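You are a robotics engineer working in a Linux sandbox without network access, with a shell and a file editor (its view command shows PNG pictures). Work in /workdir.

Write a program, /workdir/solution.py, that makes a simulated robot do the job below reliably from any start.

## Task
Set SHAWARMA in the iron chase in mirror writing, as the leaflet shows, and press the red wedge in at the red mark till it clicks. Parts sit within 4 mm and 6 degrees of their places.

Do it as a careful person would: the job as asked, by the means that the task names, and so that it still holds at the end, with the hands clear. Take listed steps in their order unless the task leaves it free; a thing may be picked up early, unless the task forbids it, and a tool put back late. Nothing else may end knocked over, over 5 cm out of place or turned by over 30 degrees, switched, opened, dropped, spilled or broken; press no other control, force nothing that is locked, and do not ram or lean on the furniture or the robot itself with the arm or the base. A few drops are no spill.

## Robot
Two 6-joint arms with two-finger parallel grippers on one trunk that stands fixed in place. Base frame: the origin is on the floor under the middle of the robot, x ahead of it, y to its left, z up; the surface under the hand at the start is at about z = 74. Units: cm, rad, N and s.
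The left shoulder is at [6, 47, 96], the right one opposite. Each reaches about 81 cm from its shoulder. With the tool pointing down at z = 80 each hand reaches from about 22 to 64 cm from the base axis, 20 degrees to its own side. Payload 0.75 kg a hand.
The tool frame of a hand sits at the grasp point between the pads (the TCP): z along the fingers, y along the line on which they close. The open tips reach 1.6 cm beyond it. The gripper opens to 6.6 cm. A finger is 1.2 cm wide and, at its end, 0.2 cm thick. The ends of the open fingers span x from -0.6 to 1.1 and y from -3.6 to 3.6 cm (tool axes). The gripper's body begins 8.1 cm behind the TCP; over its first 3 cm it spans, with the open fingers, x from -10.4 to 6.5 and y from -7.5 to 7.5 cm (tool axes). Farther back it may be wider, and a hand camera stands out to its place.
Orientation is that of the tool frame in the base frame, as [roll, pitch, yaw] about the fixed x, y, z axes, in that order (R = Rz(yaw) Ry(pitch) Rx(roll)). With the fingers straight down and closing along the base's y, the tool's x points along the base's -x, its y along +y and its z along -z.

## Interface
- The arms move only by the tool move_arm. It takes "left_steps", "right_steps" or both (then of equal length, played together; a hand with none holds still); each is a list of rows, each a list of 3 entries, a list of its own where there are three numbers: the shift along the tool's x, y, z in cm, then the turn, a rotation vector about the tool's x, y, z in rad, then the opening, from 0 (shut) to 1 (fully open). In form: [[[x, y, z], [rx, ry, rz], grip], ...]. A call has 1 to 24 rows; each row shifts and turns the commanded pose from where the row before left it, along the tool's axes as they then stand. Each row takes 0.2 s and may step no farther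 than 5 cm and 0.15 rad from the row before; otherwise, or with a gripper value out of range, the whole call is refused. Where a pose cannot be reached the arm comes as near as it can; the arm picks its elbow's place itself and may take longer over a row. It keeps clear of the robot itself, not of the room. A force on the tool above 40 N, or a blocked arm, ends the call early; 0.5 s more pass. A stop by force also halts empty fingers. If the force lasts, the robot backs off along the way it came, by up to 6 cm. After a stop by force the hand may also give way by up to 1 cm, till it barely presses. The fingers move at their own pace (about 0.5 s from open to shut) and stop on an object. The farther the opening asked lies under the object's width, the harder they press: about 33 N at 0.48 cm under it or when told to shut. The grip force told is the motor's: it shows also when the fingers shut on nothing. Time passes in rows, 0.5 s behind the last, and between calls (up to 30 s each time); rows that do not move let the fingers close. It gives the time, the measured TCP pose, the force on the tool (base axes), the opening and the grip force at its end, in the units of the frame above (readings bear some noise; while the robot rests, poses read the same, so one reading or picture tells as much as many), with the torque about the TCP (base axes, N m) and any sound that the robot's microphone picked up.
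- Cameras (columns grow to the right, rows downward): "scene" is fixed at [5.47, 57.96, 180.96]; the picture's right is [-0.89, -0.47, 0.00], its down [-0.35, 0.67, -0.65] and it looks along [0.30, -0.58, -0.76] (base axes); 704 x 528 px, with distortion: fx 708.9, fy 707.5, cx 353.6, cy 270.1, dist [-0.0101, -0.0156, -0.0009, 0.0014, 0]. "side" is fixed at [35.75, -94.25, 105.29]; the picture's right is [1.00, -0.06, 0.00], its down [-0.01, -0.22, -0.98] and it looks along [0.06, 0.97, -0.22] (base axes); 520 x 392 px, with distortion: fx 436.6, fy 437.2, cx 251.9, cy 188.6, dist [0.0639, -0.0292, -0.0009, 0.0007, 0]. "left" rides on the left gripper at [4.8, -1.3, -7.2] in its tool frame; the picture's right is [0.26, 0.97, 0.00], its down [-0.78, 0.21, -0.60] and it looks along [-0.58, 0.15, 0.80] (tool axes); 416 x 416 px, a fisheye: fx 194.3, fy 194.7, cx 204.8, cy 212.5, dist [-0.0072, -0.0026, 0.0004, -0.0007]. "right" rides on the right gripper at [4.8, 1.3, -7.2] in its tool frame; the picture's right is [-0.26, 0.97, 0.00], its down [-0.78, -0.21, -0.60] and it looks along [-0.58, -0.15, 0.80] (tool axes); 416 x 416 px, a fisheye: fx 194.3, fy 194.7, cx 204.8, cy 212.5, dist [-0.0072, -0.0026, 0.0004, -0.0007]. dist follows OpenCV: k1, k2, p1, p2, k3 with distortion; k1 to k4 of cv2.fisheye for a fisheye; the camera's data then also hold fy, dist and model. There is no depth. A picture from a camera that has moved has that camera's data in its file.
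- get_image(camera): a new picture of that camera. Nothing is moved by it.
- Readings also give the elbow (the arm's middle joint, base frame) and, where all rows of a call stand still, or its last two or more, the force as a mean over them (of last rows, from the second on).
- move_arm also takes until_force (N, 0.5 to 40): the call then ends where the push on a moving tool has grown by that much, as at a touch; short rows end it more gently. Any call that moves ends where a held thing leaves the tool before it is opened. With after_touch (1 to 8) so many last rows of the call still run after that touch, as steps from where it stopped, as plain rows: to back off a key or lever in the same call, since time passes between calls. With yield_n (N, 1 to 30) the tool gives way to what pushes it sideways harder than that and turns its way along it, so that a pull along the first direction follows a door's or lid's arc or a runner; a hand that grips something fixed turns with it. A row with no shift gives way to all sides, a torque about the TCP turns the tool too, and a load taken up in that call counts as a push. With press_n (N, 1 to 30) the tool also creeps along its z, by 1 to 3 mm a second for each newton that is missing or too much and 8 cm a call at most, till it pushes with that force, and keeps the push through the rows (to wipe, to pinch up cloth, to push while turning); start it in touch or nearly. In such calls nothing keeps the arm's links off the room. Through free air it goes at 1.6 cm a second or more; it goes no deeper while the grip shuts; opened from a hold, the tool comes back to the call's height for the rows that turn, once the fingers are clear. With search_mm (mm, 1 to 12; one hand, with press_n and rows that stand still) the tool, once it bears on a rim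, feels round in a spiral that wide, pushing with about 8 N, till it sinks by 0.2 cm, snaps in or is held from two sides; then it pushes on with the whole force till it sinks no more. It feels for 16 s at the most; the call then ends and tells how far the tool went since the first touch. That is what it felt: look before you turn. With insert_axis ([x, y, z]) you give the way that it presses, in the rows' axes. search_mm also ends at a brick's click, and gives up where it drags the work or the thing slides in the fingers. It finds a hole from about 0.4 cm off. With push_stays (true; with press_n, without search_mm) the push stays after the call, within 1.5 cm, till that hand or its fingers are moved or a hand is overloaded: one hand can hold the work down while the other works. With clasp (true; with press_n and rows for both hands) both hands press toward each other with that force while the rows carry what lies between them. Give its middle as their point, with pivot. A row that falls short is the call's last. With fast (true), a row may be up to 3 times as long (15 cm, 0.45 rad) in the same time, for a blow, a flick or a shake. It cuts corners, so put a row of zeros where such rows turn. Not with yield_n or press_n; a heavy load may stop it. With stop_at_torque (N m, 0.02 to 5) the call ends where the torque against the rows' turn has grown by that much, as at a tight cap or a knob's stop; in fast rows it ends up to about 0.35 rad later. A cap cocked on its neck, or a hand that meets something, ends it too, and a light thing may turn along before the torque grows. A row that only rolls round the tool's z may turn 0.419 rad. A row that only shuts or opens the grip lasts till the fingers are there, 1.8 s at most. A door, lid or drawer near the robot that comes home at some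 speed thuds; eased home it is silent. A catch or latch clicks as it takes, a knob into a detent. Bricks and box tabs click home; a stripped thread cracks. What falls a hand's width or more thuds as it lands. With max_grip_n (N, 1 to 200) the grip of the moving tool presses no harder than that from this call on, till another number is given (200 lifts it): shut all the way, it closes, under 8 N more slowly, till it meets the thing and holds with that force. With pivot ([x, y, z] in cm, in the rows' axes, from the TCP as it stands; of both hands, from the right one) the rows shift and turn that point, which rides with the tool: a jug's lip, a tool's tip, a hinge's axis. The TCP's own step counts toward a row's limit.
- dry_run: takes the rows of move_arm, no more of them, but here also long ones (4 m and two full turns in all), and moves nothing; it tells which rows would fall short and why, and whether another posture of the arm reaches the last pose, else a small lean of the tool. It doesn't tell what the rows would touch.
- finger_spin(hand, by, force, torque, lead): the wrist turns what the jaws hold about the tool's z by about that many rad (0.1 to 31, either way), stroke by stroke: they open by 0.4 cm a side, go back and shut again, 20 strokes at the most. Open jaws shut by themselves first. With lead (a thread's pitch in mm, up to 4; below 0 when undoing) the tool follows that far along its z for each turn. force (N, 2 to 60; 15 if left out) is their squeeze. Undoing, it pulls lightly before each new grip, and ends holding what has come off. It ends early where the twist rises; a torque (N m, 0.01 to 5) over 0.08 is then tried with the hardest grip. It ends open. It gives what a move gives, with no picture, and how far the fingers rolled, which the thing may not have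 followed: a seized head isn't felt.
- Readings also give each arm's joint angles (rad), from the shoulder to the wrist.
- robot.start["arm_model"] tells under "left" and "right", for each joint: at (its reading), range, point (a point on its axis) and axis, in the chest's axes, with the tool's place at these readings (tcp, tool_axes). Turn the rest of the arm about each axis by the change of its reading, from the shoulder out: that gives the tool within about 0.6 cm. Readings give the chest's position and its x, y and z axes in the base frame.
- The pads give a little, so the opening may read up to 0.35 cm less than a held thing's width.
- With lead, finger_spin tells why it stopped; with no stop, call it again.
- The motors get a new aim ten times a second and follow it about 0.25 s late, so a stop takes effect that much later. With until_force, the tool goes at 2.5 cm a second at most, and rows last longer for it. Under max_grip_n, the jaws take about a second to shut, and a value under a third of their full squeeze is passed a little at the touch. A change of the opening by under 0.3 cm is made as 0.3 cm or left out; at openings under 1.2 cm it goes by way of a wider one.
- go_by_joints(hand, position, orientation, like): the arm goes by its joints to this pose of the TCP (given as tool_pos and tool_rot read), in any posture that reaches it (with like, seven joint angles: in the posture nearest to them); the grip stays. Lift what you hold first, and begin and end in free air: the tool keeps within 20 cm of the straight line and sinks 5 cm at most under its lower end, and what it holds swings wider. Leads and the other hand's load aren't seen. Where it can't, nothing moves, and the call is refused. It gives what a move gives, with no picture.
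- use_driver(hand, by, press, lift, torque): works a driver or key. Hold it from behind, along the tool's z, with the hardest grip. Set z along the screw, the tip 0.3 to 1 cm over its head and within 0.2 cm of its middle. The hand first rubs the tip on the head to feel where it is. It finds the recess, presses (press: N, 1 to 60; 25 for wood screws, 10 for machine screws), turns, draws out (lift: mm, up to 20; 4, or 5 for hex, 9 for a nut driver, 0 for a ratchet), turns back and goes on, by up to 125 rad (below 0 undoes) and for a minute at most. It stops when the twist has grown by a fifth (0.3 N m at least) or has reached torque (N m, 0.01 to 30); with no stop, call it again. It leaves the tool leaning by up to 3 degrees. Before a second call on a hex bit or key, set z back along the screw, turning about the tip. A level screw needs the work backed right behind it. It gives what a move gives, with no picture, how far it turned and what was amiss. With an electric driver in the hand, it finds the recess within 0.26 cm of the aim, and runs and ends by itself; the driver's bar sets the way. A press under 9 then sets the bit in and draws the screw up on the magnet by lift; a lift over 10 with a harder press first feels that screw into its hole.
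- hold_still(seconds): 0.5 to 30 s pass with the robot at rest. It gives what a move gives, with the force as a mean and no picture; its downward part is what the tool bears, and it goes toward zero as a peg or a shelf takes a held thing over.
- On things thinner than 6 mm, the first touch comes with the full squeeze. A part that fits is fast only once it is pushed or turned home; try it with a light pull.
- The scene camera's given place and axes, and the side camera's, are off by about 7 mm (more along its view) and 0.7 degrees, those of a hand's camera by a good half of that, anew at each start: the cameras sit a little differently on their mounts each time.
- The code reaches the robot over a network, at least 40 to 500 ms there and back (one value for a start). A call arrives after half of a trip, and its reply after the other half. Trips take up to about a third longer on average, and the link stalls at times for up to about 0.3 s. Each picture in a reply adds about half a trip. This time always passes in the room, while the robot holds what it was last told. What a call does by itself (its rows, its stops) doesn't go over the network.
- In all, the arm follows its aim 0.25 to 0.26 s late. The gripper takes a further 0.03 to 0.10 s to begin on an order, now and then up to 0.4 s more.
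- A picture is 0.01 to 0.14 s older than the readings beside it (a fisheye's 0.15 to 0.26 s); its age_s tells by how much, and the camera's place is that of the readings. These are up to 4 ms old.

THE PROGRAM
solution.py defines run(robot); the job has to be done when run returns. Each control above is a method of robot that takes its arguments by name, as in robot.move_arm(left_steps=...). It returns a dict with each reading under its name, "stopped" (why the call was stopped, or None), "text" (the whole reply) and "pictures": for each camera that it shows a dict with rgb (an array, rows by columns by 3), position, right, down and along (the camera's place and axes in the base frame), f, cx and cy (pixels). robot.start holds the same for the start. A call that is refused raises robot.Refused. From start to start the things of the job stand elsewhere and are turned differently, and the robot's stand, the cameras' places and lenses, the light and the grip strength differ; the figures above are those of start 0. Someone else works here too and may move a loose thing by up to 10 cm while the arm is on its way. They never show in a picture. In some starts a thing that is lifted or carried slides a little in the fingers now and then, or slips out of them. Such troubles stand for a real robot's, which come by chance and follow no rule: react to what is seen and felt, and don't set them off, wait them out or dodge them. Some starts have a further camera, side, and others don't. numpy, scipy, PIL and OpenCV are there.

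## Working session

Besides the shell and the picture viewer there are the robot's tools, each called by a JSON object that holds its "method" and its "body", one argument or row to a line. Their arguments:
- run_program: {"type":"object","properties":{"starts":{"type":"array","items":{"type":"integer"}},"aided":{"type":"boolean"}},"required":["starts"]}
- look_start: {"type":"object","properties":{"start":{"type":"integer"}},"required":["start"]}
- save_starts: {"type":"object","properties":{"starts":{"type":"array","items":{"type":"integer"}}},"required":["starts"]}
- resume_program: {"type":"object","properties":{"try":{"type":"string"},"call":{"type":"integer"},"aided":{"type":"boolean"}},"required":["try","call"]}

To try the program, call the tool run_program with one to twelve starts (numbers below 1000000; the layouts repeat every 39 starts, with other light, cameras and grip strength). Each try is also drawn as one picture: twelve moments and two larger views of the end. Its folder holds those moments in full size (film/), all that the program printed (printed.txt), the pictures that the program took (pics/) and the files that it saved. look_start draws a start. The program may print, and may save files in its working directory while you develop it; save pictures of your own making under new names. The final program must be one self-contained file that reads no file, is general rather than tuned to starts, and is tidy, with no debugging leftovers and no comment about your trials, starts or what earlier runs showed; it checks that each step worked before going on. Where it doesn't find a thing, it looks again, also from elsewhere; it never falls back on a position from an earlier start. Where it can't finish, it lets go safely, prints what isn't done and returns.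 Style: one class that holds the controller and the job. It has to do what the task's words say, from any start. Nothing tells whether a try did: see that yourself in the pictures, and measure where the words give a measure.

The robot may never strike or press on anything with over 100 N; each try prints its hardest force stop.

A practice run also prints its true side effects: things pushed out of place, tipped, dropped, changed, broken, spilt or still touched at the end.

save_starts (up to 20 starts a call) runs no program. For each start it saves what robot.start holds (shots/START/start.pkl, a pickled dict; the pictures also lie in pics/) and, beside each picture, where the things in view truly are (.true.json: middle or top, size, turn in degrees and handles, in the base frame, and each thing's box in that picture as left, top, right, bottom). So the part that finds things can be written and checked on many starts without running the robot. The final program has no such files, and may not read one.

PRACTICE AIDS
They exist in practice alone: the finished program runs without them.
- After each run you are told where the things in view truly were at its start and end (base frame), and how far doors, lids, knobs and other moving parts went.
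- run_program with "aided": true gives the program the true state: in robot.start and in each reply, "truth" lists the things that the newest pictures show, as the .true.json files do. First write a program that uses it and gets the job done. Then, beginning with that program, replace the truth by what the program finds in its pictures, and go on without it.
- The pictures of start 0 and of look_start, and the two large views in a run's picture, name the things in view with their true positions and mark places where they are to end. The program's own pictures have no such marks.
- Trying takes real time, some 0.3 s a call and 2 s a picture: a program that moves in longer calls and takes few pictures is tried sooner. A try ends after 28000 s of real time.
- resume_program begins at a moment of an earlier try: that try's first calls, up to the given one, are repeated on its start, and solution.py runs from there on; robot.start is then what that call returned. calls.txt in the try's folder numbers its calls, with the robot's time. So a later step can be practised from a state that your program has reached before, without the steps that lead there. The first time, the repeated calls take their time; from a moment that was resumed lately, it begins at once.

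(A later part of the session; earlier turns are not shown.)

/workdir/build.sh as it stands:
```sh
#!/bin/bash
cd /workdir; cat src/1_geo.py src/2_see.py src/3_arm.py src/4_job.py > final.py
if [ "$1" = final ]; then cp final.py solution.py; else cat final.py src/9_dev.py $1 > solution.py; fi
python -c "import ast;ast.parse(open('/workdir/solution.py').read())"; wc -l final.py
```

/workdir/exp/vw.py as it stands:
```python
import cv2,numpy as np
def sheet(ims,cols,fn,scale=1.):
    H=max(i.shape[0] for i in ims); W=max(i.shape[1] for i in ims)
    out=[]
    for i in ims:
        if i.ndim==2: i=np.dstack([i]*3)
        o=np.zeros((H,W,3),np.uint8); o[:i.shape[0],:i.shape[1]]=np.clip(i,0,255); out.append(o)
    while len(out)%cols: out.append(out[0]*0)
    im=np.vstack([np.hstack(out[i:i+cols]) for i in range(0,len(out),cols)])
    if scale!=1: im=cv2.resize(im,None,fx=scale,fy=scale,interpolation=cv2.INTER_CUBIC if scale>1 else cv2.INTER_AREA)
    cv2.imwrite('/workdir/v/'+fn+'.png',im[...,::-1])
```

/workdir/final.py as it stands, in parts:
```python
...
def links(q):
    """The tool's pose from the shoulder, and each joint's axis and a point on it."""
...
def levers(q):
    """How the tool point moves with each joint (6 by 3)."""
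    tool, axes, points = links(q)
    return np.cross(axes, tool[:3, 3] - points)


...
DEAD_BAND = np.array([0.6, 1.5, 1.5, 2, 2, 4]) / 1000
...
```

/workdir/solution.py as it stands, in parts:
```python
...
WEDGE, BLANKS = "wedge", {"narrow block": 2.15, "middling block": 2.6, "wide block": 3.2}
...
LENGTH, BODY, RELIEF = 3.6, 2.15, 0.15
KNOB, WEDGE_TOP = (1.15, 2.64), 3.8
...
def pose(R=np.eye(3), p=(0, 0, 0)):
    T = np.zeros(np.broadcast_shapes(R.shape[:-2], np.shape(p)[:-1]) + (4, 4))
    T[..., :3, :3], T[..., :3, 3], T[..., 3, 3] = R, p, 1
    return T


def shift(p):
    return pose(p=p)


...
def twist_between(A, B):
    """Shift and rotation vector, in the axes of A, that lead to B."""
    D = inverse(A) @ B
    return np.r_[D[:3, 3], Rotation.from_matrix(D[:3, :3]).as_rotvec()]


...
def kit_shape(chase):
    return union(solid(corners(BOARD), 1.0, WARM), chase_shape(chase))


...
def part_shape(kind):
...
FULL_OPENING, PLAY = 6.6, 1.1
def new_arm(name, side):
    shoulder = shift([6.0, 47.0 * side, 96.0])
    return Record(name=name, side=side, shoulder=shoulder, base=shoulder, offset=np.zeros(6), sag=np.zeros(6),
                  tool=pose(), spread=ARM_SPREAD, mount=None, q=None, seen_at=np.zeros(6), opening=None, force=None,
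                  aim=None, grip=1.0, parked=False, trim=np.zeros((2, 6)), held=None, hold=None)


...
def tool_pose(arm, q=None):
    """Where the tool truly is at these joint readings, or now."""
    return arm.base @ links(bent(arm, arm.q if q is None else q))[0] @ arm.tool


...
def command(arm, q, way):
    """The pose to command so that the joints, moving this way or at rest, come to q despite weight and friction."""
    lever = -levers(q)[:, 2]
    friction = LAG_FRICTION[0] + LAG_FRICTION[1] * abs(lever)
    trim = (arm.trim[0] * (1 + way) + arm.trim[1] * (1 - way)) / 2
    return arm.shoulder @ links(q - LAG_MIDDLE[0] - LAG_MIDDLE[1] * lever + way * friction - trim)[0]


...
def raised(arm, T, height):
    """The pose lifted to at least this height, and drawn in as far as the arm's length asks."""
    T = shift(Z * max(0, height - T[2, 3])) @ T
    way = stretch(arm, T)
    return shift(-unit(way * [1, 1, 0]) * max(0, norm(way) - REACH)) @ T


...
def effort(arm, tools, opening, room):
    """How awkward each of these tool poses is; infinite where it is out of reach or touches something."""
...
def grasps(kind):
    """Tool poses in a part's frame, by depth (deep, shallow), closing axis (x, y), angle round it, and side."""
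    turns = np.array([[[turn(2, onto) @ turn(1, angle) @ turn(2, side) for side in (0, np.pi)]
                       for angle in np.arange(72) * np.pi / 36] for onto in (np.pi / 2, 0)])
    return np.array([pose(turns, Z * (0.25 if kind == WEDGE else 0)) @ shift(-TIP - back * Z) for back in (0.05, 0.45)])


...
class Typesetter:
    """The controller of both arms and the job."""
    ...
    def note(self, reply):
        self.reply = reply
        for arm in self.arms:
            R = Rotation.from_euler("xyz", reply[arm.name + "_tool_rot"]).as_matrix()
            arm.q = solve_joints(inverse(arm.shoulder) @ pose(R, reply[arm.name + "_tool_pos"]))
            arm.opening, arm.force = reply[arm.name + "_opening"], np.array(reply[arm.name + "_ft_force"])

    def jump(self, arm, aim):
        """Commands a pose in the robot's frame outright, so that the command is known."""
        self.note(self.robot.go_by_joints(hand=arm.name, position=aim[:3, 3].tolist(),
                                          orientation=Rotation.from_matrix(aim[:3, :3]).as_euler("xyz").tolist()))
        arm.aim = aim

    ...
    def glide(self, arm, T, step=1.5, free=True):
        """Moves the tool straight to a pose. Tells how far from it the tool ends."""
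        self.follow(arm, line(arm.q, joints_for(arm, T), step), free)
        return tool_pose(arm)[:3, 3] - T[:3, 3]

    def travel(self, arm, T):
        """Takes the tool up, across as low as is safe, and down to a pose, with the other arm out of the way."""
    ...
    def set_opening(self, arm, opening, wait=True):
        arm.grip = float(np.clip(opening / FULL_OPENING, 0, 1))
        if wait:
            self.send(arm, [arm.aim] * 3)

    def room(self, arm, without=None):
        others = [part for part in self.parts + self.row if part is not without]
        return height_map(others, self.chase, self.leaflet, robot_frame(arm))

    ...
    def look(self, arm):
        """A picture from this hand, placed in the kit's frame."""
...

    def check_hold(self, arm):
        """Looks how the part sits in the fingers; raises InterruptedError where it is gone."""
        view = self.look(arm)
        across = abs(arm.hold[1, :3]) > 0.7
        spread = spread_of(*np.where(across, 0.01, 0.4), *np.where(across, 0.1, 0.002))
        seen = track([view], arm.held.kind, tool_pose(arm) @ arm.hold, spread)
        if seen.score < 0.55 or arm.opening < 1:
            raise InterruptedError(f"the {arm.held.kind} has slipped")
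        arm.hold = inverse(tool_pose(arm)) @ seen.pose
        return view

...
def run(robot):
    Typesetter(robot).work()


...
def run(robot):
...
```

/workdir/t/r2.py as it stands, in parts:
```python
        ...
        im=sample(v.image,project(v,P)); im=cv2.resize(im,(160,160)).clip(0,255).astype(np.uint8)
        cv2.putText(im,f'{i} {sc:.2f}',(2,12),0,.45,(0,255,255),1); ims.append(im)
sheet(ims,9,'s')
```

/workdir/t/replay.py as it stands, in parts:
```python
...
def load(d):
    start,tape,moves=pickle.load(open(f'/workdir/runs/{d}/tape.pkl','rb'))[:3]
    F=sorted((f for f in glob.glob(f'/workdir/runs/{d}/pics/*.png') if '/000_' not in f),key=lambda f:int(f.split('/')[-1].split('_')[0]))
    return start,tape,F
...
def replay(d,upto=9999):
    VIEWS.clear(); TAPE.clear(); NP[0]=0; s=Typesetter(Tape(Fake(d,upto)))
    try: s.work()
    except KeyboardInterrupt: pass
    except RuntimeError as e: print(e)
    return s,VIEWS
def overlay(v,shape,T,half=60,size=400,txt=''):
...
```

View /workdir/v/a.png

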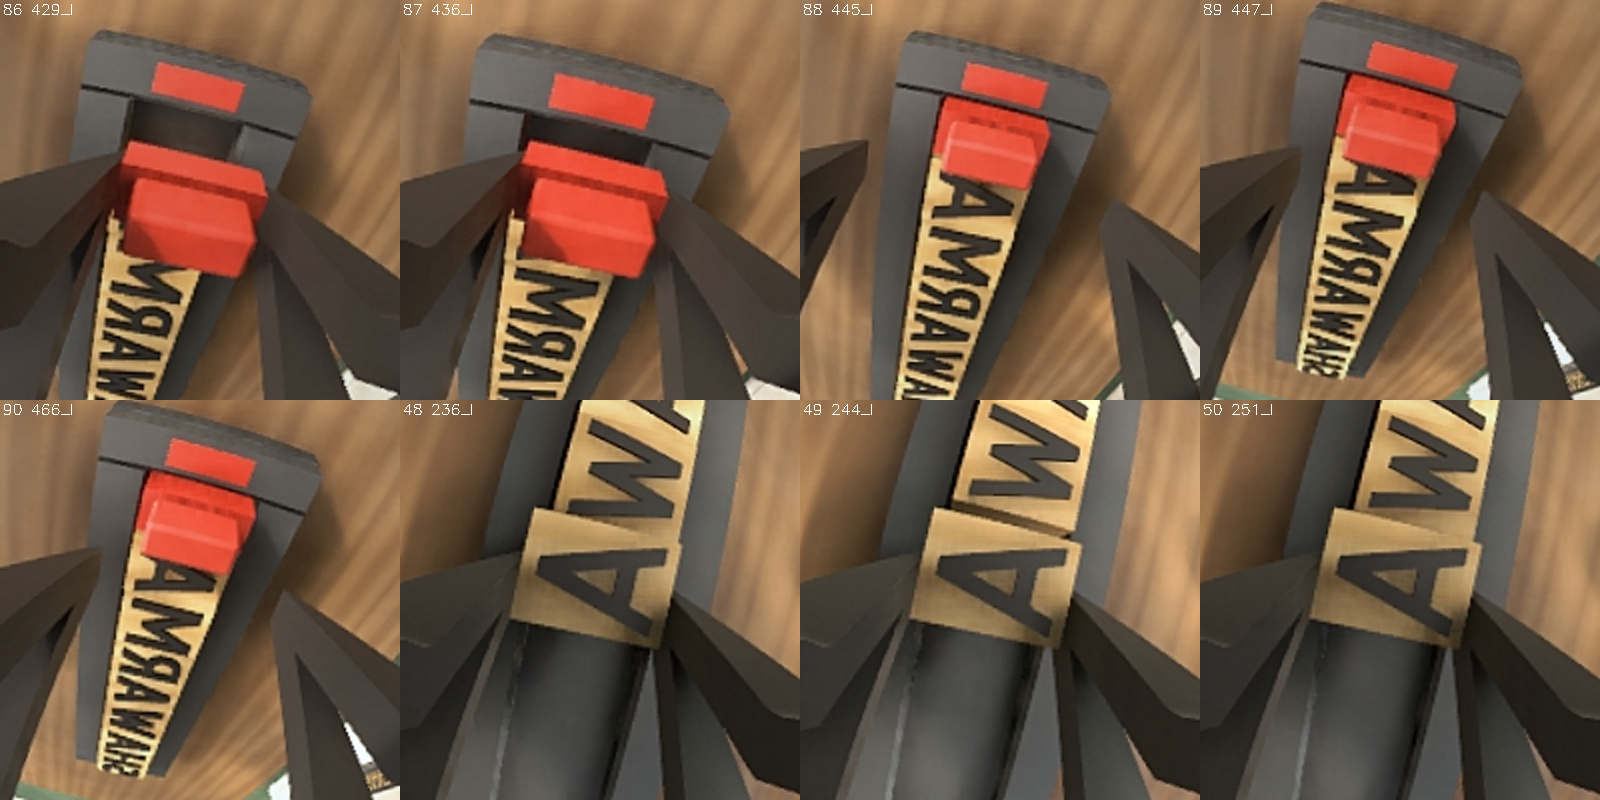

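View /workdir/v/s.png

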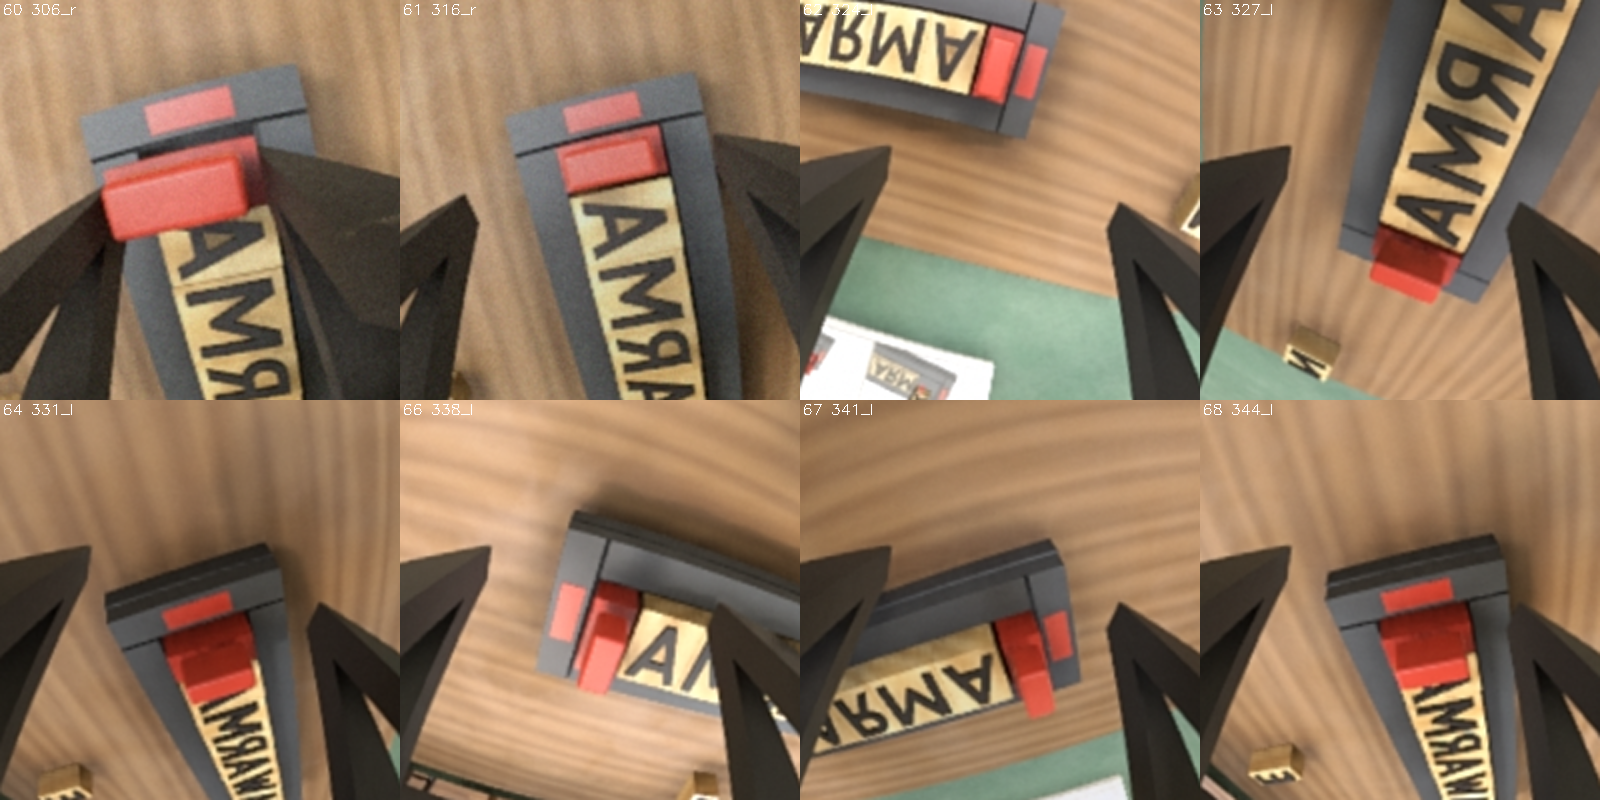

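```bash
cd /workdir; sed -n 393,402p runs/010_start3/calls.txt | cut -c1-150; cat > t/mkresume.py <<'E'
"""mkresume.py RUN UPTO codefile : dev build whose run() adopts the job state of RUN after UPTO calls and runs the code (job is s)"""
import os,sys,base64,subprocess,zlib
run_,upto,code=sys.argv[1],int(sys.argv[2]),open(sys.argv[3]).read()
cache=f'/workdir/t/state_{run_}_{upto}.b64'
if not os.path.exists(cache):
    os.environ['SRC']=f'/workdir/runs/{run_}/solution.py'
    exec(open('/workdir/t/replay.py').read())
    s,V=replay(run_,upto)
    st={k:v for k,v in s.__dict__.items() if k not in('robot','reply','kit')}
    open(cache,'w').write(base64.b64encode(zlib.compress(pickle.dumps(st))).decode())
body='\n'.join('        '+l for l in code.split('\n'))
open('/tmp/extra.py','w').write(f'''
import base64, zlib
def work(s):
        s.__dict__.update(pickle.loads(zlib.decompress(base64.b64decode("{open(cache).read()}")))); s.kit = kit_shape(s.chase)
        fresh = new_arm("left", 1)
        for a in s.arms:
            for k, v in fresh.__dict__.items(): a.__dict__.setdefault(k, v)
        s.note(s.robot.start); L, R = s.arms
        for a in s.arms:
            if not a.parked: a.grip = min(1, a.opening / 6.6) if not a.held else 0; s.jump(a, shift(0.5 * Z) @ command(a, a.q, 0))
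{body}
Typesetter.work = work
''')
subprocess.run(['/workdir/build.sh','/tmp/extra.py'])
E
cat > /tmp/c.py <<'E'
self=s
wedge = self.row[-1]
tools = shift(Z * (BODY / 2 - 0.15)) @ wedge.pose @ grasps(WEDGE)[0, 1]
costs = np.array([effort(arm, tools, KNOB[1] + PLAY, self.room(arm, without=wedge)) for arm in self.arms])
hand, angle, side = np.unravel_index(costs.argmin(), costs.shape)
arm, tool = self.arms[hand], tools[angle, side]
self.set_opening(arm, KNOB[1] + 2 * PLAY, wait=False)
self.travel(arm, raised(arm, shift(3 * Z) @ tool, 0))
def truth():
    r=self.robot.get_image(camera=arm.name); print([(t['name'],t['centre'],t['yaw'],t['tilt'],t.get('size')) for t in r['truth']['things' ] if 'wedge' in t['name'] or 'chase' in t['name']] if isinstance(r['truth'],dict) else [t for t in r['truth'] if 'wedge' in t['name']])
self.look(arm)
self.glide(arm, tool, 1.0, free=False)
self.set_opening(arm, 0); truth()
for n in (10,18,24,30):
    r=self.robot.move_arm(**{arm.name+'_steps':[[[0,0,0],[0,0,0],0]]*24},press_n=n); self.note(r)
    print(n,(tool_pose(arm) - tool)[:3, 3],tool[:3,:3]@twist_between(tool,tool_pose(arm))[3:]*57.3, arm.force, r.get(arm.name + "_mean force"),r['stopped'],r['text'].split('\n')[-2:]); truth()
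    if 'click' in r['text']: print(r['text'],list(r)); break
E
python t/mkresume.py 010_start3 395 /tmp/c.py
```

```text
393 783.8 s move_arm
394 785.3 s move_arm
395 785.5 s get_image
396 788.4 s move_arm
397 788.5 s get_image
398 791.0 s move_arm
399 792.5 s move_arm
400 793.8 s move_arm
401 795.0 s move_arm
402 796.4 s move_arm
1227 final.py
While setting the A: the A does not sit well
While setting the A: the A does not sit well
While setting the A: the A does not sit well
While setting the A: the A does not enter the channel
```

{"method": "resume_program", "body": {
  "try": "010_start3",
  "call": 395,
  "aided": true
}}

```text
start 3: the program ran to its end; ended at 812 s after 14 calls; force stops 1, the hardest at 40 N; side effects: ty wedge is still touched; picture: runs/011_start3/film.png
truly, at the start (base frame, cm): letter s block middle [28.4, 7.8, 76.3], turned 126.0 degrees; letter h block middle [31.6, 33.0, 76.3], turned -28.0 degrees; letter a block middle [53.3, -9.9, 76.3], turned -84.0 degrees; letter w block middle [41.8, 31.0, 76.3], turned -110.0 degrees; letter a block middle [52.5, 16.7, 76.3], turned 149.0 degrees; letter r block middle [57.4, -14.5, 76.3], turned 110.0 degrees; letter m block middle [40.6, -7.1, 76.3], turned 142.0 degrees; letter a block middle [54.0, 7.9, 76.3], turned 4.0 degrees; red wedge middle [52.3, -16.4, 77.1], turned -152.0 degrees; letter e block middle [30.5, 12.0, 76.3], turned -85.0 degrees; iron chase middle [43.5, 12.0, 76.3], turned -90.0 degrees; type kit board middle [40.5, 12.0, 74.6], turned -90.0 degrees; letter n block middle [48.0, 38.0, 76.3], turned -97.0 degrees; type leaflet middle [69.3, 13.7, 87.3], turned -91.0 degrees
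truly, at the end (base frame, cm): letter s block middle [43.6, 1.5, 77.5], turned -90.0 degrees; letter h block middle [43.6, 3.7, 77.5], turned 90.0 degrees; letter a block middle [43.6, 20.0, 77.5], turned -90.0 degrees; letter w block middle [43.7, 9.2, 77.5], turned -90.0 degrees; letter a block middle [43.6, 6.2, 77.5], turned -90.0 degrees; letter r block middle [43.7, 14.6, 77.5], turned -90.0 degrees; letter m block middle [43.7, 17.2, 77.5], turned -90.0 degrees; letter a block middle [43.7, 12.2, 77.5], turned -90.0 degrees; red wedge middle [43.7, 22.4, 78.3], turned 91.0 degrees; iron chase middle [43.6, 11.9, 76.3], turned -90.0 degrees; type kit board middle [40.5, 12.0, 74.6], turned -90.0 degrees; letter n block middle [48.1, 38.0, 76.3], turned -97.0 degrees; letter e block middle [30.5, 12.0, 76.3], turned -85.0 degrees; type leaflet middle [69.3, 13.7, 87.3], turned -91.0 degrees
[{'name': 'red wedge', 'centre': [43.5, 22.5, 78.5], 'size': [1.6, 3.6, 3.8], 'yaw': 91.0, 'tilt': 2, 'foot_top_z': [76.5, 80.4]}]
10 [ 0.15 -0.06  0.13] [-0.27 -0.61  0.3 ] [-6.1  6.7 14.3] [-6.64, 6.07, 13.58] None ['chest position: [-0.02, -0.0, 96.0]', 'chest axes: [[1.0, 0.0, 0.0003], [0.0, 1.0, 0.0], [-0.0003, 0.0, 1.0]]']
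[{'name': 'red wedge', 'centre': [43.6, 22.4, 78.4], 'size': [1.6, 3.6, 3.8], 'yaw': 91.0, 'tilt': 2, 'foot_top_z': [76.4, 80.3]}]
18 [ 0.17 -0.04  0.02] [-0.27 -0.67  0.2 ] [-10.7   9.9  22. ] [-11.62, 10.19, 20.86] None ['chest axes: [[1.0, 0.0, 0.0005], [0.0, 1.0, -0.0001], [-0.0005, 0.0001, 1.0]]', 'heard: snap']
[{'name': 'red wedge', 'centre': [43.6, 22.4, 78.3], 'size': [1.6, 3.6, 3.8], 'yaw': 91.0, 'tilt': 1, 'foot_top_z': [76.4, 80.3]}]
24 [ 0.26 -0.07 -0.02] [-0.37 -0.85  0.24] [-12.5  12.2  27. ] [-13.22, 12.21, 26.85] None ['chest position: [-0.06, 0.02, 96.01]', 'chest axes: [[1.0, 0.0, 0.0007], [0.0, 1.0, -0.0001], [-0.0007, 0.0001, 1.0]]']
[{'name': 'red wedge', 'centre': [43.7, 22.4, 78.3], 'size': [1.6, 3.6, 3.8], 'yaw': 91.0, 'tilt': 1, 'foot_top_z': [76.4, 80.3]}]
30 [ 0.24 -0.09 -0.  ] [-0.38 -0.74  0.1 ] [0.3 0.5 4.8] [-15.11, 13.79, 28.63] stopped in row 4 (left hand): the force on the tool passed its limit at 40 N (the readings are from after the stop); the commanded pose is now the measured one ['stops so far: 1, the hardest at 40 N', 'stopped in row 4 (left hand): the force on the tool passed its limit at 40 N (the readings are from after the stop); the commanded pose is now the measured one']
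[{'name': 'red wedge', 'centre': [43.7, 22.4, 78.3], 'size': [1.6, 3.6, 3.8], 'yaw': 91.0, 'tilt': 1, 'foot_top_z': [76.4, 80.3]}]
```

```bash
cd /workdir; sed -n 58,100p runs/010_start3/log.txt | cut -c1-200; cat > t/r4.py <<'E'
import os; os.environ['SRC']='/workdir/runs/010_start3/solution.py'
exec(open('t/replay.py').read())
T_=[]
_t=track
def track(views,kind,guess,*a):
    r=_t(views,kind,guess,*a)
    if sys._getframe(1).f_code.co_name in('pick','check_hold','let_go'): T_.append((NP[0]-1,views[-1],r.kind,r.pose.copy(),r.score,sys._getframe(1).f_code.co_name,guess.copy(),a))
    return r
s,V=replay('010_start3')
pickle.dump(T_,open('t/close3.pkl','wb'))
sheet([overlay(v,part_shape(k),T,half=45,txt=f'{i} {sc:.2f}') for i,v,k,T,sc,*_ in T_ if i in (21,24,26,78,79,80,85,88)],4,'s')
E
python t/r4.py
```

```text
[144|36]   centre [-0.15  0.16 -0.22] -> [ 0.02  0.13 -0.07] [ 0.21 -0.09  0.45] reach 54.7
[150|37]   letgo at [ 0.04 -5.77  2.51] [ 3.1 -1.1  3.4] -> A@[-0.01 -5.66  2.32] yaw-90 t0 s0.99 seat [-0.03 -5.67  2.27] chase [-0.02 -0.02]
[150|37]  insert None
[150|37] PLAN W W@[-1.7  19.06  1.08] yaw-110 t0 s0.98 left axis 1 tilt 0 reach 39.3   0.0s
[156|39]  pick None W@[-1.71 19.06  1.13] yaw-110 t0 s0.98 moved [-0.02 -0.   -0.  ] miss [-0.05 -0.11  0.05] 3.51
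[158|40]   hold [-0.11 -0.    0.09  0.   -0.02  0.  ] 0.97 at [-0.15 -2.24  5.44] [-3.7  5.  -2.6]
[162|40]   centre [ 0.15 -0.21  0.29] -> [ 0.13 -0.48  0.89] [-0.44 -0.13 -0.35] reach 53.8
[165|41]   hold [-0.   -0.    0.05 -0.   -0.06  0.  ] 0.97 at [ 0.58 -2.91  5.03] [  9.5 -10.9  -0.2]
[167|41]   centre [ 0.16 -0.03  0.16] -> [ 0.   -0.16  0.18] [ 0.09  0.04 -0.17] reach 54.8
[173|42]   letgo at [ 0.03 -2.74  2.64] [ 1.7 -2.1  1.7] -> W@[-0.02 -2.61  2.34] yaw-90 t0 s0.99 seat [-0.02 -2.68  2.28] chase [-0.01 -0.04]
[173|42]  insert None
[173|42] PLAN A A@[10.59 -4.13  1.08] yaw4 t0 s0.92 left axis 1 tilt 30 reach 54.6   0.0s
[179|44]  pick None A@[10.52 -4.11  1.16] yaw4 t0 s0.97 moved [-0.07  0.03  0.  ] miss [-0.12  0.12  0.09] 3.51
[183|45]   hold [ 0.13  0.    0.14  0.   -0.02  0.  ] 0.98 at [-0.02  0.76  5.53] [-6.9  3.4 -0.6]
[187|45]   centre [ 0.41 -0.09  0.36] -> [ 0.06 -0.42  0.39] [-0.36 -0.81 -0.31] reach 44.3
[190|46]   hold [ 0.    0.   -0.01  0.   -0.    0.  ] 0.98 at [0.12 0.45 4.19] [ 4.  -1.5 -2.2]
[191|46]   centre [-0.01  0.    0.2 ] -> [-0.01  0.    0.2 ] [-0.03  0.09 -0.04] reach 44.3
[194|47]   hold [ 0.    0.    0.01  0.   -0.    0.  ] 0.98 at [-0.02  0.83  3.89] [ 3.7 -1.9 -2.3]
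[197|47]   centre [ 0.31 -0.03  0.19] -> [ 0.02 -0.39  0.2 ] [-0.21 -0.82  0.02] reach 44.4
[200|48]   hold [ 0. -0. -0.  0. -0.  0.] 0.98 at [0.41 0.43 4.  ] [ 1.2 -0.4 -1.9]
[204|48]   centre [-0.17  0.21 -0.13] -> [ 0.06  0.34 -0.07] [-0.07  0.28  0.17] reach 44.2
[207|49]   hold [-0.   -0.   -0.01  0.    0.    0.  ] 0.98 at [0.28 1.05 4.26] [-2.4  1.6 -1.1]
[211|49]   centre [ 0.06 -0.06  0.29] -> [ 0.   -0.16  0.34] [-0.36  0.12 -0.28] reach 44.5
[214|50]   hold [-0. -0.  0.  0.  0.  0.] 0.98 at [0.42 0.78 4.48] [ 5.8 -3.3 -2. ]
[218|50]   centre [-0.12  0.23  0.02] -> [0.1  0.39 0.09] [0.06 0.16 0.24] reach 44.1
[220|50]  FAIL insert the A does not enter the channel A@[0.41 0.75 4.48] yaw-90 t1 s0.98 NF [(3.51, array([-5.7,  3.3, -0.8]))]
[224|51]   hold [ 0.01 -0.   -0.02  0.   -0.01  0.  ] 0.98 at [-12.02 -17.98   4.  ] [-4.3  5.2 -2.2]
[229|52]   letgo at [-12.02 -18.01   1.36] [-7.8 10.   0.7] -> A@[-11.98 -18.07   1.11] yaw-120 t0 s0.97 seat [-0.01  0.41  2.28] chase [-0.01 -0.03]
[229|52] PLAN A A@[-11.98 -18.07   1.08] yaw-120 t0 s0.97 left axis 1 tilt 20 reach 55.0   0.0s
[236|54]  pick None A@[-11.98 -18.06   1.14] yaw-120 t0 s0.96 moved [-0.    0.01 -0.  ] miss [-0.01  0.1   0.11] 3.51
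[238|55]   hold [ 0.14 -0.    0.02  0.   -0.02  0.  ] 0.97 at [-0.21  0.84  5.  ] [-1.   0.6 -3.5]
[241|55]   centre [ 0.17 -0.13  0.15] -> [ 0.02 -0.23  0.14] [-0.14 -0.18  0.4 ] reach 46.3
[247|56]   letgo at [0.01 0.28 2.83] [1.  1.  0.4] -> A@[-0.01  0.41  2.29] yaw-89 t0 s0.98 seat [-0.    0.41  2.28] chase [-0.   -0.02]
[247|56]  insert None
[247|56] PLAN R R@[ 13.97 -26.54   1.08] yaw110 t0 s0.91 right axis 0 tilt 20 reach 54.0 rest [-12.25 -12.     2.74] 0.1s
[252|57]   reg right 38 [-0.13  0.02 -0.08]
[257|58]  pick None R@[ 13.91 -26.57   1.19] yaw110 t0 s0.95 moved [-0.06 -0.03 -0.  ] miss [-0.14 -0.07 -0.29] 2.1
[260|59]   hold [-0.   -0.09  0.4  -0.01 -0.   -0.  ] 0.93 at [-12.   -12.09   4.35] [ 0.3 -1.9 -2.2]
[265|60]   letgo at [-11.94 -12.2    1.11] [-1.4 -2.5  1.5] -> R@[-11.88 -12.12   1.09] yaw90 t0 s0.96 seat [-0.    2.81  2.28] chase [-0.   -0.02]
[265|60] PLAN R R@[-11.88 -12.12   1.08] yaw90 t0 s0.96 left axis 1 tilt 0 reach 53.6   0.0s
[275|62]  pick None R@[-11.91 -12.08   1.11] yaw90 t0 s0.97 moved [-0.02  0.04 -0.  ] miss [-0.09  0.02  0.04] 3.51
[279|63]   hold [-0.06 -0.    0.09  0.   -0.02  0.  ] 0.94 at [-0.16  3.31  5.44] [-4.9  3.4 -0.7]
[282|63]   centre [ 0.31 -0.17  0.33] -> [ 0.02 -0.49  0.31] [-0.57 -0.76 -0.47] reach 50.1
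While setting the A: the A does not sit well
While setting the A: the A does not sit well
While setting the A: the A does not sit well
While setting the A: the A does not enter the channel
```

View /workdir/v/s.png

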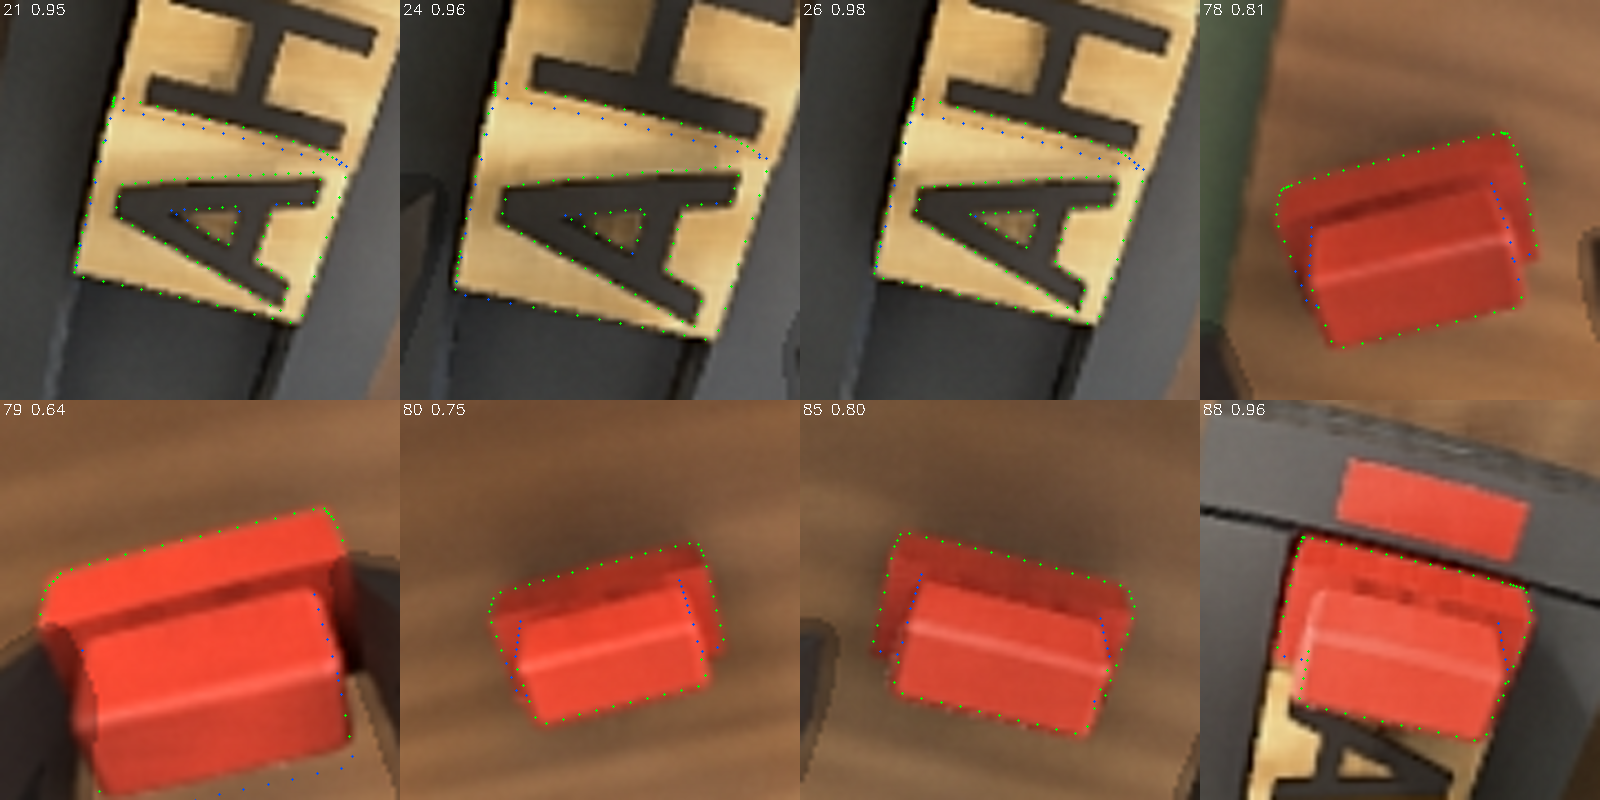

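```bash
cd /workdir; cat > t/lag.py <<'E'
import sys; exec(open('t/replay.py').read())
def rows(run):
    M=load(run)[0:0] or pickle.load(open(f'runs/{run}/tape.pkl','rb'))[2]
    out=[]
    for m in M:
        last,way,rn=m['q0'],np.zeros(6),np.zeros(6)
        for q in m['path']:
            step=np.where(abs(q-last)>DEAD_BAND,q-last,0); rn=np.where(step*way<0,0,rn)+abs(step); way,last=np.where(step,np.sign(step),way),last+step
        q=m['path'][-1]; trim=(m['trim'][0]*(1+way)+m['trim'][1]*(1-way))/2
        out.append(Record(h=m['h'],way=way,run=rn,err=(m['q']-q)*1000,raw=(m['q']-q+trim)*1000,lever=-levers(q)[:,2],free=m['free'],held=m['held'],n=len(m['path']),q=q,d=(q-m['q0'])*1000,tip=links(m['q'])[0][:3,3]-links(q)[0][:3,3],f=m['f']))
    return out
if __name__=='__main__':
  for run in sys.argv[1:]:
    R=rows(run)
    for h in('left','right'):
        print(run,h,'tip rms',np.sqrt(np.mean([r.tip**2 for r in R if r.h==h and r.free],0)))
        for j in range(6):
            r=[x for x in R if x.h==h and x.free and x.run[j]>.01]
            A=np.array([[1,x.way[j],x.lever[j]-(40,30)[j==2]*(j in(1,2)),x.way[j]*(abs(x.lever[j])-(40,30)[j==2]*(j in(1,2)))] for x in r]); b=np.array([x.raw[j] for x in r]); e=np.array([x.err[j] for x in r])
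            c=np.linalg.lstsq(A,b,rcond=1e-4)[0]; c2=np.linalg.lstsq(A[:,:2],b,rcond=None)[0]
            print('  j',j,len(r),'err %.2f raw %.2f const %.2f full %.2f'%(np.sqrt(np.mean(e**2)),np.sqrt(np.mean(b**2)),np.std(b-A[:,:2]@c2),np.std(b-A@c)),c)
E
python t/lag.py 010_start3 010_start5
```

```text
010_start3 left tip rms [0.11 0.1  0.19]
  j 0 35 err 2.43 raw 2.13 const 2.11 full 2.11 [-0.07  0.3   0.    0.  ]
  j 1 64 err 4.66 raw 5.05 const 4.57 full 4.29 [ 1.67 -0.43  0.09 -0.11]
  j 2 57 err 5.80 raw 7.42 const 6.66 full 6.48 [-1.8  -2.61  0.38 -0.55]
  j 3 34 err 1.74 raw 3.88 const 1.69 full 1.69 [ 1.19  3.01 -0.02  0.02]
  j 4 59 err 4.69 raw 8.52 const 6.06 full 6.04 [ 1.7  -5.39  0.21  0.07]
  j 5 48 err 3.85 raw 3.76 const 3.60 full 3.60 [ 0.    1.09 -0.    0.  ]
010_start3 right tip rms [0.11 0.13 0.2 ]
  j 0 17 err 2.31 raw 2.42 const 1.81 full 1.81 [0.24 1.57 0.   0.  ]
  j 1 22 err 5.26 raw 5.88 const 4.75 full 3.94 [-7.86 -4.98  0.41  0.13]
  j 2 18 err 6.70 raw 7.23 const 6.11 full 5.54 [ 3.24  1.3  -1.12  0.28]
  j 3 18 err 1.96 raw 1.85 const 1.71 full 1.36 [-0.58  0.08 -0.42 -0.1 ]
  j 4 21 err 4.11 raw 3.71 const 3.63 full 3.03 [ 0.8   1.38 -1.3  -1.05]
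  j 5 22 err 4.28 raw 3.95 const 3.60 full 3.60 [0.66 1.6  0.   0.  ]
010_start5 left tip rms [0.09 0.09 0.12]
  j 0 48 err 2.28 raw 2.04 const 2.00 full 2.00 [-0.42  0.05  0.    0.  ]
  j 1 52 err 3.54 raw 3.90 const 3.23 full 3.13 [-1.8   2.01  0.07 -0.01]
  j 2 41 err 4.59 raw 4.69 const 4.66 full 4.37 [-0.84  0.45 -0.35  0.13]
  j 3 47 err 2.47 raw 3.27 const 2.20 full 1.94 [-0.17  2.14 -0.49 -0.24]
  j 4 44 err 3.91 raw 3.85 const 3.83 full 3.72 [ 0.26  0.6  -0.2  -0.17]
  j 5 51 err 3.86 raw 3.54 const 3.47 full 3.47 [ 0.63  0.15 -0.    0.  ]
010_start5 right tip rms [0.12 0.1  0.14]
  j 0 48 err 2.57 raw 2.37 const 2.29 full 2.29 [-0.18  0.58  0.    0.  ]
  j 1 60 err 3.74 raw 5.91 const 4.11 full 4.04 [-3.7   0.34 -0.06 -0.04]
  j 2 60 err 6.24 raw 8.40 const 6.87 full 5.88 [ 6.45  2.26  1.13 -0.09]
  j 3 47 err 2.18 raw 3.29 const 2.21 full 2.19 [-0.33  2.51  0.21  0.08]
  j 4 59 err 3.94 raw 5.09 const 4.60 full 4.29 [ 0.48  2.26 -0.57 -0.11]
  j 5 55 err 3.65 raw 3.42 const 3.15 full 3.15 [ 0.04  1.33 -0.    0.  ]
```

```bash
cd /workdir; cat > t/lag2.py <<'E'
__name__='x'; exec(open('t/lag.py').read())
R=[r for r in rows('010_start3') if r.h=='left']
for r in R[88:150]:
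    print(f"{r.n:3d}{'F' if r.free else ' '}",' | '.join(f"{r.d[j]:6.0f}{'-0+'[int(r.way[j])+1]}{r.err[j]:5.1f}" for j in range(6)),r.tip,r.f)
E
python t/lag2.py
```

```text
  6F     -00  0.0 |    -62-  7.7 |    -35- -6.0 |     -20 -0.3 |     97+ -1.4 |      6+  3.5 [ 0.06 -0.08 -0.25] [  9.7 -10.4   0.6]
 21F     -5+  1.9 |      5+  5.8 |     95+-13.1 |    452+ -2.7 |   -443- -1.5 |   1251- 11.1 [ 0.25 -0.17  0.08] [ 7.  -6.1 -1.2]
  5F     -1- -0.2 |     48+  3.8 |     34+ -5.5 |     33+  1.2 |    -63- -0.9 |    -57-  1.3 [ 0.08 -0.1  -0.04] [ 9.  -9.8 -3.4]
  4      -1-  1.4 |     35+ -9.0 |      3+ 15.8 |     16+ -3.6 |    -31--11.4 |    -26-  6.8 [-0.13  0.08  0.04] [-2.5  2.  -1.7]
 55F    269+  1.6 |   -378+ -2.9 |    584+  1.8 |  -1268- -0.2 |   -101- -1.9 |  -3537+  2.3 [0.07 0.07 0.09] [-6.9  3.4 -0.6]
  4      -3-  2.2 |     40+ -4.2 |     -7- -4.4 |      10 -3.8 |    -22- -7.3 |      7+  4.1 [ 0.41 -0.1   0.36] [ 6.9 -3.7 -2.2]
  2      -6-  3.5 |      00  0.5 |      00 -1.5 |      00  0.3 |      00  4.9 |      00  1.6 [0.06 0.11 0.01] [ 6.8 -2.1 -2.5]
  2      -6-  2.1 |      00 -0.7 |      00  2.3 |      00 -1.1 |      00 -2.6 |      00  0.7 [ 0.06  0.1  -0.02] [ 0.5  0.  -2.2]
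  2      -4-  0.7 |      00 -1.4 |      00  0.6 |      00  2.5 |      00 -1.9 |      00 -3.4 [0.07 0.05 0.04] [ 1.  -0.2 -1.6]
  4       00  0.7 |     22+ -7.1 |      10 -1.1 |    -19-  6.1 |    -17-  0.9 |     25+ -6.1 [0.14 0.01 0.34] [-1.7  0.4 -1.6]
  2      -00  0.6 |    -17-  0.2 |     -10  2.6 |     15+ -3.1 |     14+  1.7 |    -20-  0.9 [-0.1   0.04 -0.06] [ 4.  -1.5 -2.2]
  2       6+  0.5 |      8+ -4.0 |      10 -0.9 |      7+  2.8 |      9+  5.6 |     -7- -3.9 [-0.01  0.01  0.2 ] [ 1.4 -0.2 -1.2]
  5       00  1.0 |     22+ -6.9 |      10 -1.5 |    -19-  3.1 |    -18-  0.9 |     24+ -1.8 [ 0.16 -0.02  0.36] [-3.   1.3 -1.2]
  2      -00  0.7 |    -17-  4.0 |     -10  2.2 |     15+ -7.8 |     14+  4.1 |    -19-  7.7 [-0.19  0.02 -0.21] [ 3.7 -1.9 -2.3]
  2      -1-  0.6 |      4+ -3.6 |     -4- -0.2 |      8+ -0.4 |     -4--12.1 |     -8- -0.2 [ 0.31 -0.04  0.19] [ 4.1 -4.4 -2.1]
  2      -6-  2.0 |      00 -0.7 |      00  1.0 |      00 -0.3 |      00  0.2 |      00  1.2 [0.04 0.08 0.01] [ 3.8 -1.6 -1.8]
  2      -5- -0.8 |      00  0.2 |      00  0.0 |      00 -1.4 |      00 -2.8 |      00 -1.9 [ 0.03 -0.05  0.  ] [ 2.8 -1.8 -1.8]
  4       00  1.3 |     22+ -6.0 |      10 -1.4 |    -19- -5.1 |    -17--10.8 |     24+  5.3 [ 0.38 -0.1   0.37] [ 4.1 -2.9 -0.1]
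  2      -00  2.3 |    -17-  2.2 |     -10 -0.1 |     16+ -1.7 |     14+  8.1 |    -20-  2.8 [-0.11  0.09 -0.1 ] [ 1.2 -0.4 -1.9]
  3       3+  3.4 |     -10  0.0 |      7+  5.1 |     14+ -2.1 |     17+  5.9 |    -15-  1.6 [-0.17  0.22 -0.13] [-2.8  2.7 -1.9]
  2       5+ -0.3 |      00  0.1 |      00 -0.8 |      00 -3.8 |      00 -2.4 |      00  7.0 [ 0.06 -0.07  0.04] [ 4.2 -1.6 -0.5]
  2      -2-  2.0 |      00 -0.2 |      00 -0.0 |      00  0.2 |      00  0.2 |      00 -0.2 [0.07 0.07 0.01] [ 0.1 -1.2 -2.3]
  2      -2-  2.0 |      00 -0.2 |      00 -0.0 |      00  0.2 |      00  0.2 |      00 -0.2 [0.07 0.07 0.01] [ 2.5 -1.2 -2.5]
  4       00  1.6 |     22+-13.1 |      10  0.8 |    -19- -5.9 |    -17- -7.0 |     24+  0.8 [ 0.35 -0.11  0.66] [-0.1 -0.4  2. ]
  2      -00  0.1 |    -17- -2.5 |     -10 -0.6 |     15+  1.3 |     14+  5.9 |    -20-  0.1 [-0.06 -0.01  0.13] [-2.4  1.6 -1.1]
  2      -6-  1.5 |     18+ -2.7 |    -16- -6.3 |     15+  1.5 |      8+ 11.2 |    -13- -1.0 [ 0.06 -0.06  0.29] [ 1.3 -1.9 -0.6]
  2      -2-  2.4 |      00 -0.1 |      00  0.7 |      00 -3.5 |      00 -0.3 |      00  3.3 [0.06 0.06 0.01] [ 0.5  0.2 -1.6]
  2      -2-  1.3 |      00 -0.1 |      00  0.3 |      00 -1.6 |      00 -0.0 |      00  1.6 [0.03 0.03 0.01] [ 0.9 -0.2 -2. ]
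  2      -1- -0.3 |      00 -0.6 |      00 -0.1 |      00  0.6 |      00 -0.0 |      00 -1.9 [ 0.   -0.01  0.03] [ 3.9 -2.3 -2.3]
  5       00  2.0 |     22+ -7.6 |      10  1.0 |    -18-  4.8 |    -18- -1.9 |     24+ -1.6 [0.18 0.08 0.32] [ 4.8 -3.5 -1. ]
  2      -00  2.6 |    -17- -6.2 |     -10  1.8 |     14+ -3.8 |     14+  3.9 |    -19-  3.8 [0.03 0.04 0.28] [ 5.8 -3.3 -2. ]
  3      -9-  3.0 |      4+ -4.8 |     20+  8.3 |     -2- -1.1 |    -18-  1.3 |     -40  3.3 [-0.12  0.23  0.02] [-7.6  3.9 -1.8]
  2       4+  2.8 |      00  0.1 |      00 -1.7 |      00 -0.5 |      00  1.4 |      00  0.3 [0.11 0.07 0.04] [ 1.5 -0.6 -1.6]
  2      -4-  1.8 |      00 -0.4 |      00 -0.1 |      00  2.0 |      00 -0.5 |      00 -1.6 [0.08 0.09 0.01] [ 1.3 -0.9 -1. ]
  2      -2-  2.8 |      00  0.4 |      00 -1.7 |      00  0.8 |      00  2.2 |      00 -0.7 [0.1  0.09 0.02] [ 3.7 -2.3 -3.1]
  4       00 -1.2 |     22+ -9.9 |      10  1.5 |    -19-  5.1 |    -18- -3.9 |     24+-10.6 [ 0.13 -0.05  0.42] [-3.2  3.9  0.2]
  2      -00 -0.0 |    -18-  0.6 |     -10  0.5 |     15+  0.5 |     14+  8.8 |    -20-  2.2 [-0.2   0.03 -0.05] [-5.7  3.3 -0.8]
  5      -00  0.2 |    -70- -0.4 |    -13- -4.4 |     58+  0.2 |     64+  4.2 |    -78- -1.8 [ 0.06 -0.06  0.14] [ 7.1 -2.5 -1.6]
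 15F   -401- -0.5 |    349+  0.7 |   -537+ -0.8 |     84-  0.6 |    213-  0.9 |    -26+ -1.5 [-0.03 -0.01 -0.02] [-4.3  5.2 -2.2]
  6       1+ -0.5 |     54+ -8.2 |      2+  6.7 |    -22- -0.1 |    -47- -2.9 |     39+ -5.6 [-0.02  0.    0.28] [-7.8 10.   0.7]
  7F     -00  1.9 |   -101- -3.3 |    -17-  6.8 |     42+  0.2 |    100+ -2.0 |    -76-  2.9 [ 0.04  0.15 -0.02] [  9.  -11.5  -1.7]
  8F    -53-  3.6 |     50+ -6.0 |   -126+ 10.9 |    188+ -2.0 |     89- -0.1 |   -175-  2.8 [0.04 0.27 0.02] [-6.6 11.5 -1.8]
  5F     -4-  1.2 |     60+ -1.7 |      7+ 11.1 |    -11- -3.2 |    -68- -5.0 |     24+  3.8 [-0.08  0.18 -0.21] [-2.4  3.1 -1.6]
  3      -1-  1.5 |     35+ -3.2 |     -2-  1.8 |     -6- -1.5 |    -34- -4.7 |     13+  3.9 [ 0.12 -0.05  0.15] [  7.2 -10.8  -1.3]
  2      -2-  1.8 |      3+ -3.4 |     -2-  3.4 |      20  0.0 |      5+  4.3 |     -40  1.0 [0.01 0.15 0.08] [ 4.  -6.2 -0.8]
 19F    388+  1.4 |   -359+  5.5 |    541+  3.9 |    -34- -3.1 |   -215-  0.8 |    -46+  5.9 [-0.16  0.15 -0.37] [-1.   0.6 -3.5]
  3      -6- -0.3 |     29+ -2.1 |     -9- -0.4 |     23+ -2.9 |    -21- -8.4 |    -15- -2.5 [ 0.17 -0.14  0.15] [ 8.  -5.2 -2.8]
  2      -5- -0.7 |      00 -0.1 |      00 -0.8 |      00  4.4 |      00  4.5 |      00 -8.9 [-0.06  0.04 -0.  ] [ 0.  -0.3 -2. ]
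  2       2+ -0.2 |      00  0.9 |      00 -1.2 |      00  0.2 |      00  0.3 |      00 -0.5 [ 0.01 -0.02 -0.01] [ 6.3 -4.3 -2.3]
  5       00  2.8 |     24+ -5.5 |      4+ 11.4 |    -11- -2.1 |    -26- -4.2 |     15+ -1.8 [-0.11  0.25 -0.02] [-6.   3.9 -1.3]
  5     -10-  3.6 |     17+ -6.4 |    -28-  0.5 |      6+ -3.1 |     13+  8.9 |     -30  3.9 [0.02 0.11 0.3 ] [1.  1.  0.4]
  6F     -00 -0.6 |    -79- -1.8 |    -21- -0.5 |     35+ -1.3 |     93+  1.2 |    -51-  1.5 [-0.02 -0.05  0.11] [ 3.9 -3.1 -1.4]
 33F    765+ -0.5 |   -873- -8.1 |    616-  1.7 |    363+  1.5 |    421+  2.1 |   2098+ -6.2 [-0.11  0.    0.16] [2.4 1.  3.1]
 42F  -1202-  0.8 |   1096+ -3.5 |  -1043+  6.1 |    -13- -1.7 |    -49-  2.2 |  -2747-  2.2 [-0.07  0.17  0.02] [-5.4  8.9 -3.2]
  5F     -10  0.1 |     53+ -1.7 |     24+  5.1 |      2+  2.0 |    -83-  1.5 |     -10 -0.1 [-0.04  0.17 -0.05] [-3.3  6.2 -1.8]
  4      -00 -0.3 |     36+ -3.6 |      4+ 12.3 |     -2-  0.7 |    -45--10.1 |     -30  0.9 [-0.07  0.12 -0.14] [-1.3  3.4 -1.9]
  2       00 -0.8 |      4+ -3.2 |    -12-  4.0 |     -10  1.1 |     10+  3.3 |     -10 -1.3 [-0.08  0.11  0.06] [ 1.8 -2.3 -0.6]
 49F    357+ -1.1 |   -202+  1.0 |    231+ -2.2 |     12+ -0.4 |    -28-  7.0 |   3501+  0.9 [-0.1   0.01  0.01] [-4.9  3.4 -0.7]
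  4      -7-  2.5 |     41+ -3.9 |    -11- -5.3 |     20+ -2.5 |    -20- -5.4 |    -18-  4.8 [ 0.31 -0.17  0.33] [ 3.7 -2.8  0.1]
  2      -6- -1.8 |      00  0.3 |      00  0.7 |      00  2.5 |      00  1.0 |      00  0.0 [-0.06 -0.   -0.03] [ 5.3 -3.8  0.5]
  2      -2- -0.6 |      00 -1.5 |      00  2.6 |      00  1.5 |      00 -5.1 |      00 -5.1 [ 0.02 -0.03  0.01] [ 5.  -3.2 -0.1]
  5       00  2.0 |     22+ -6.1 |      6+  9.6 |      00 -0.8 |    -28- -2.0 |     -10  1.2 [-0.09  0.2   0.06] [-3.7  3.4 -0.8]
```

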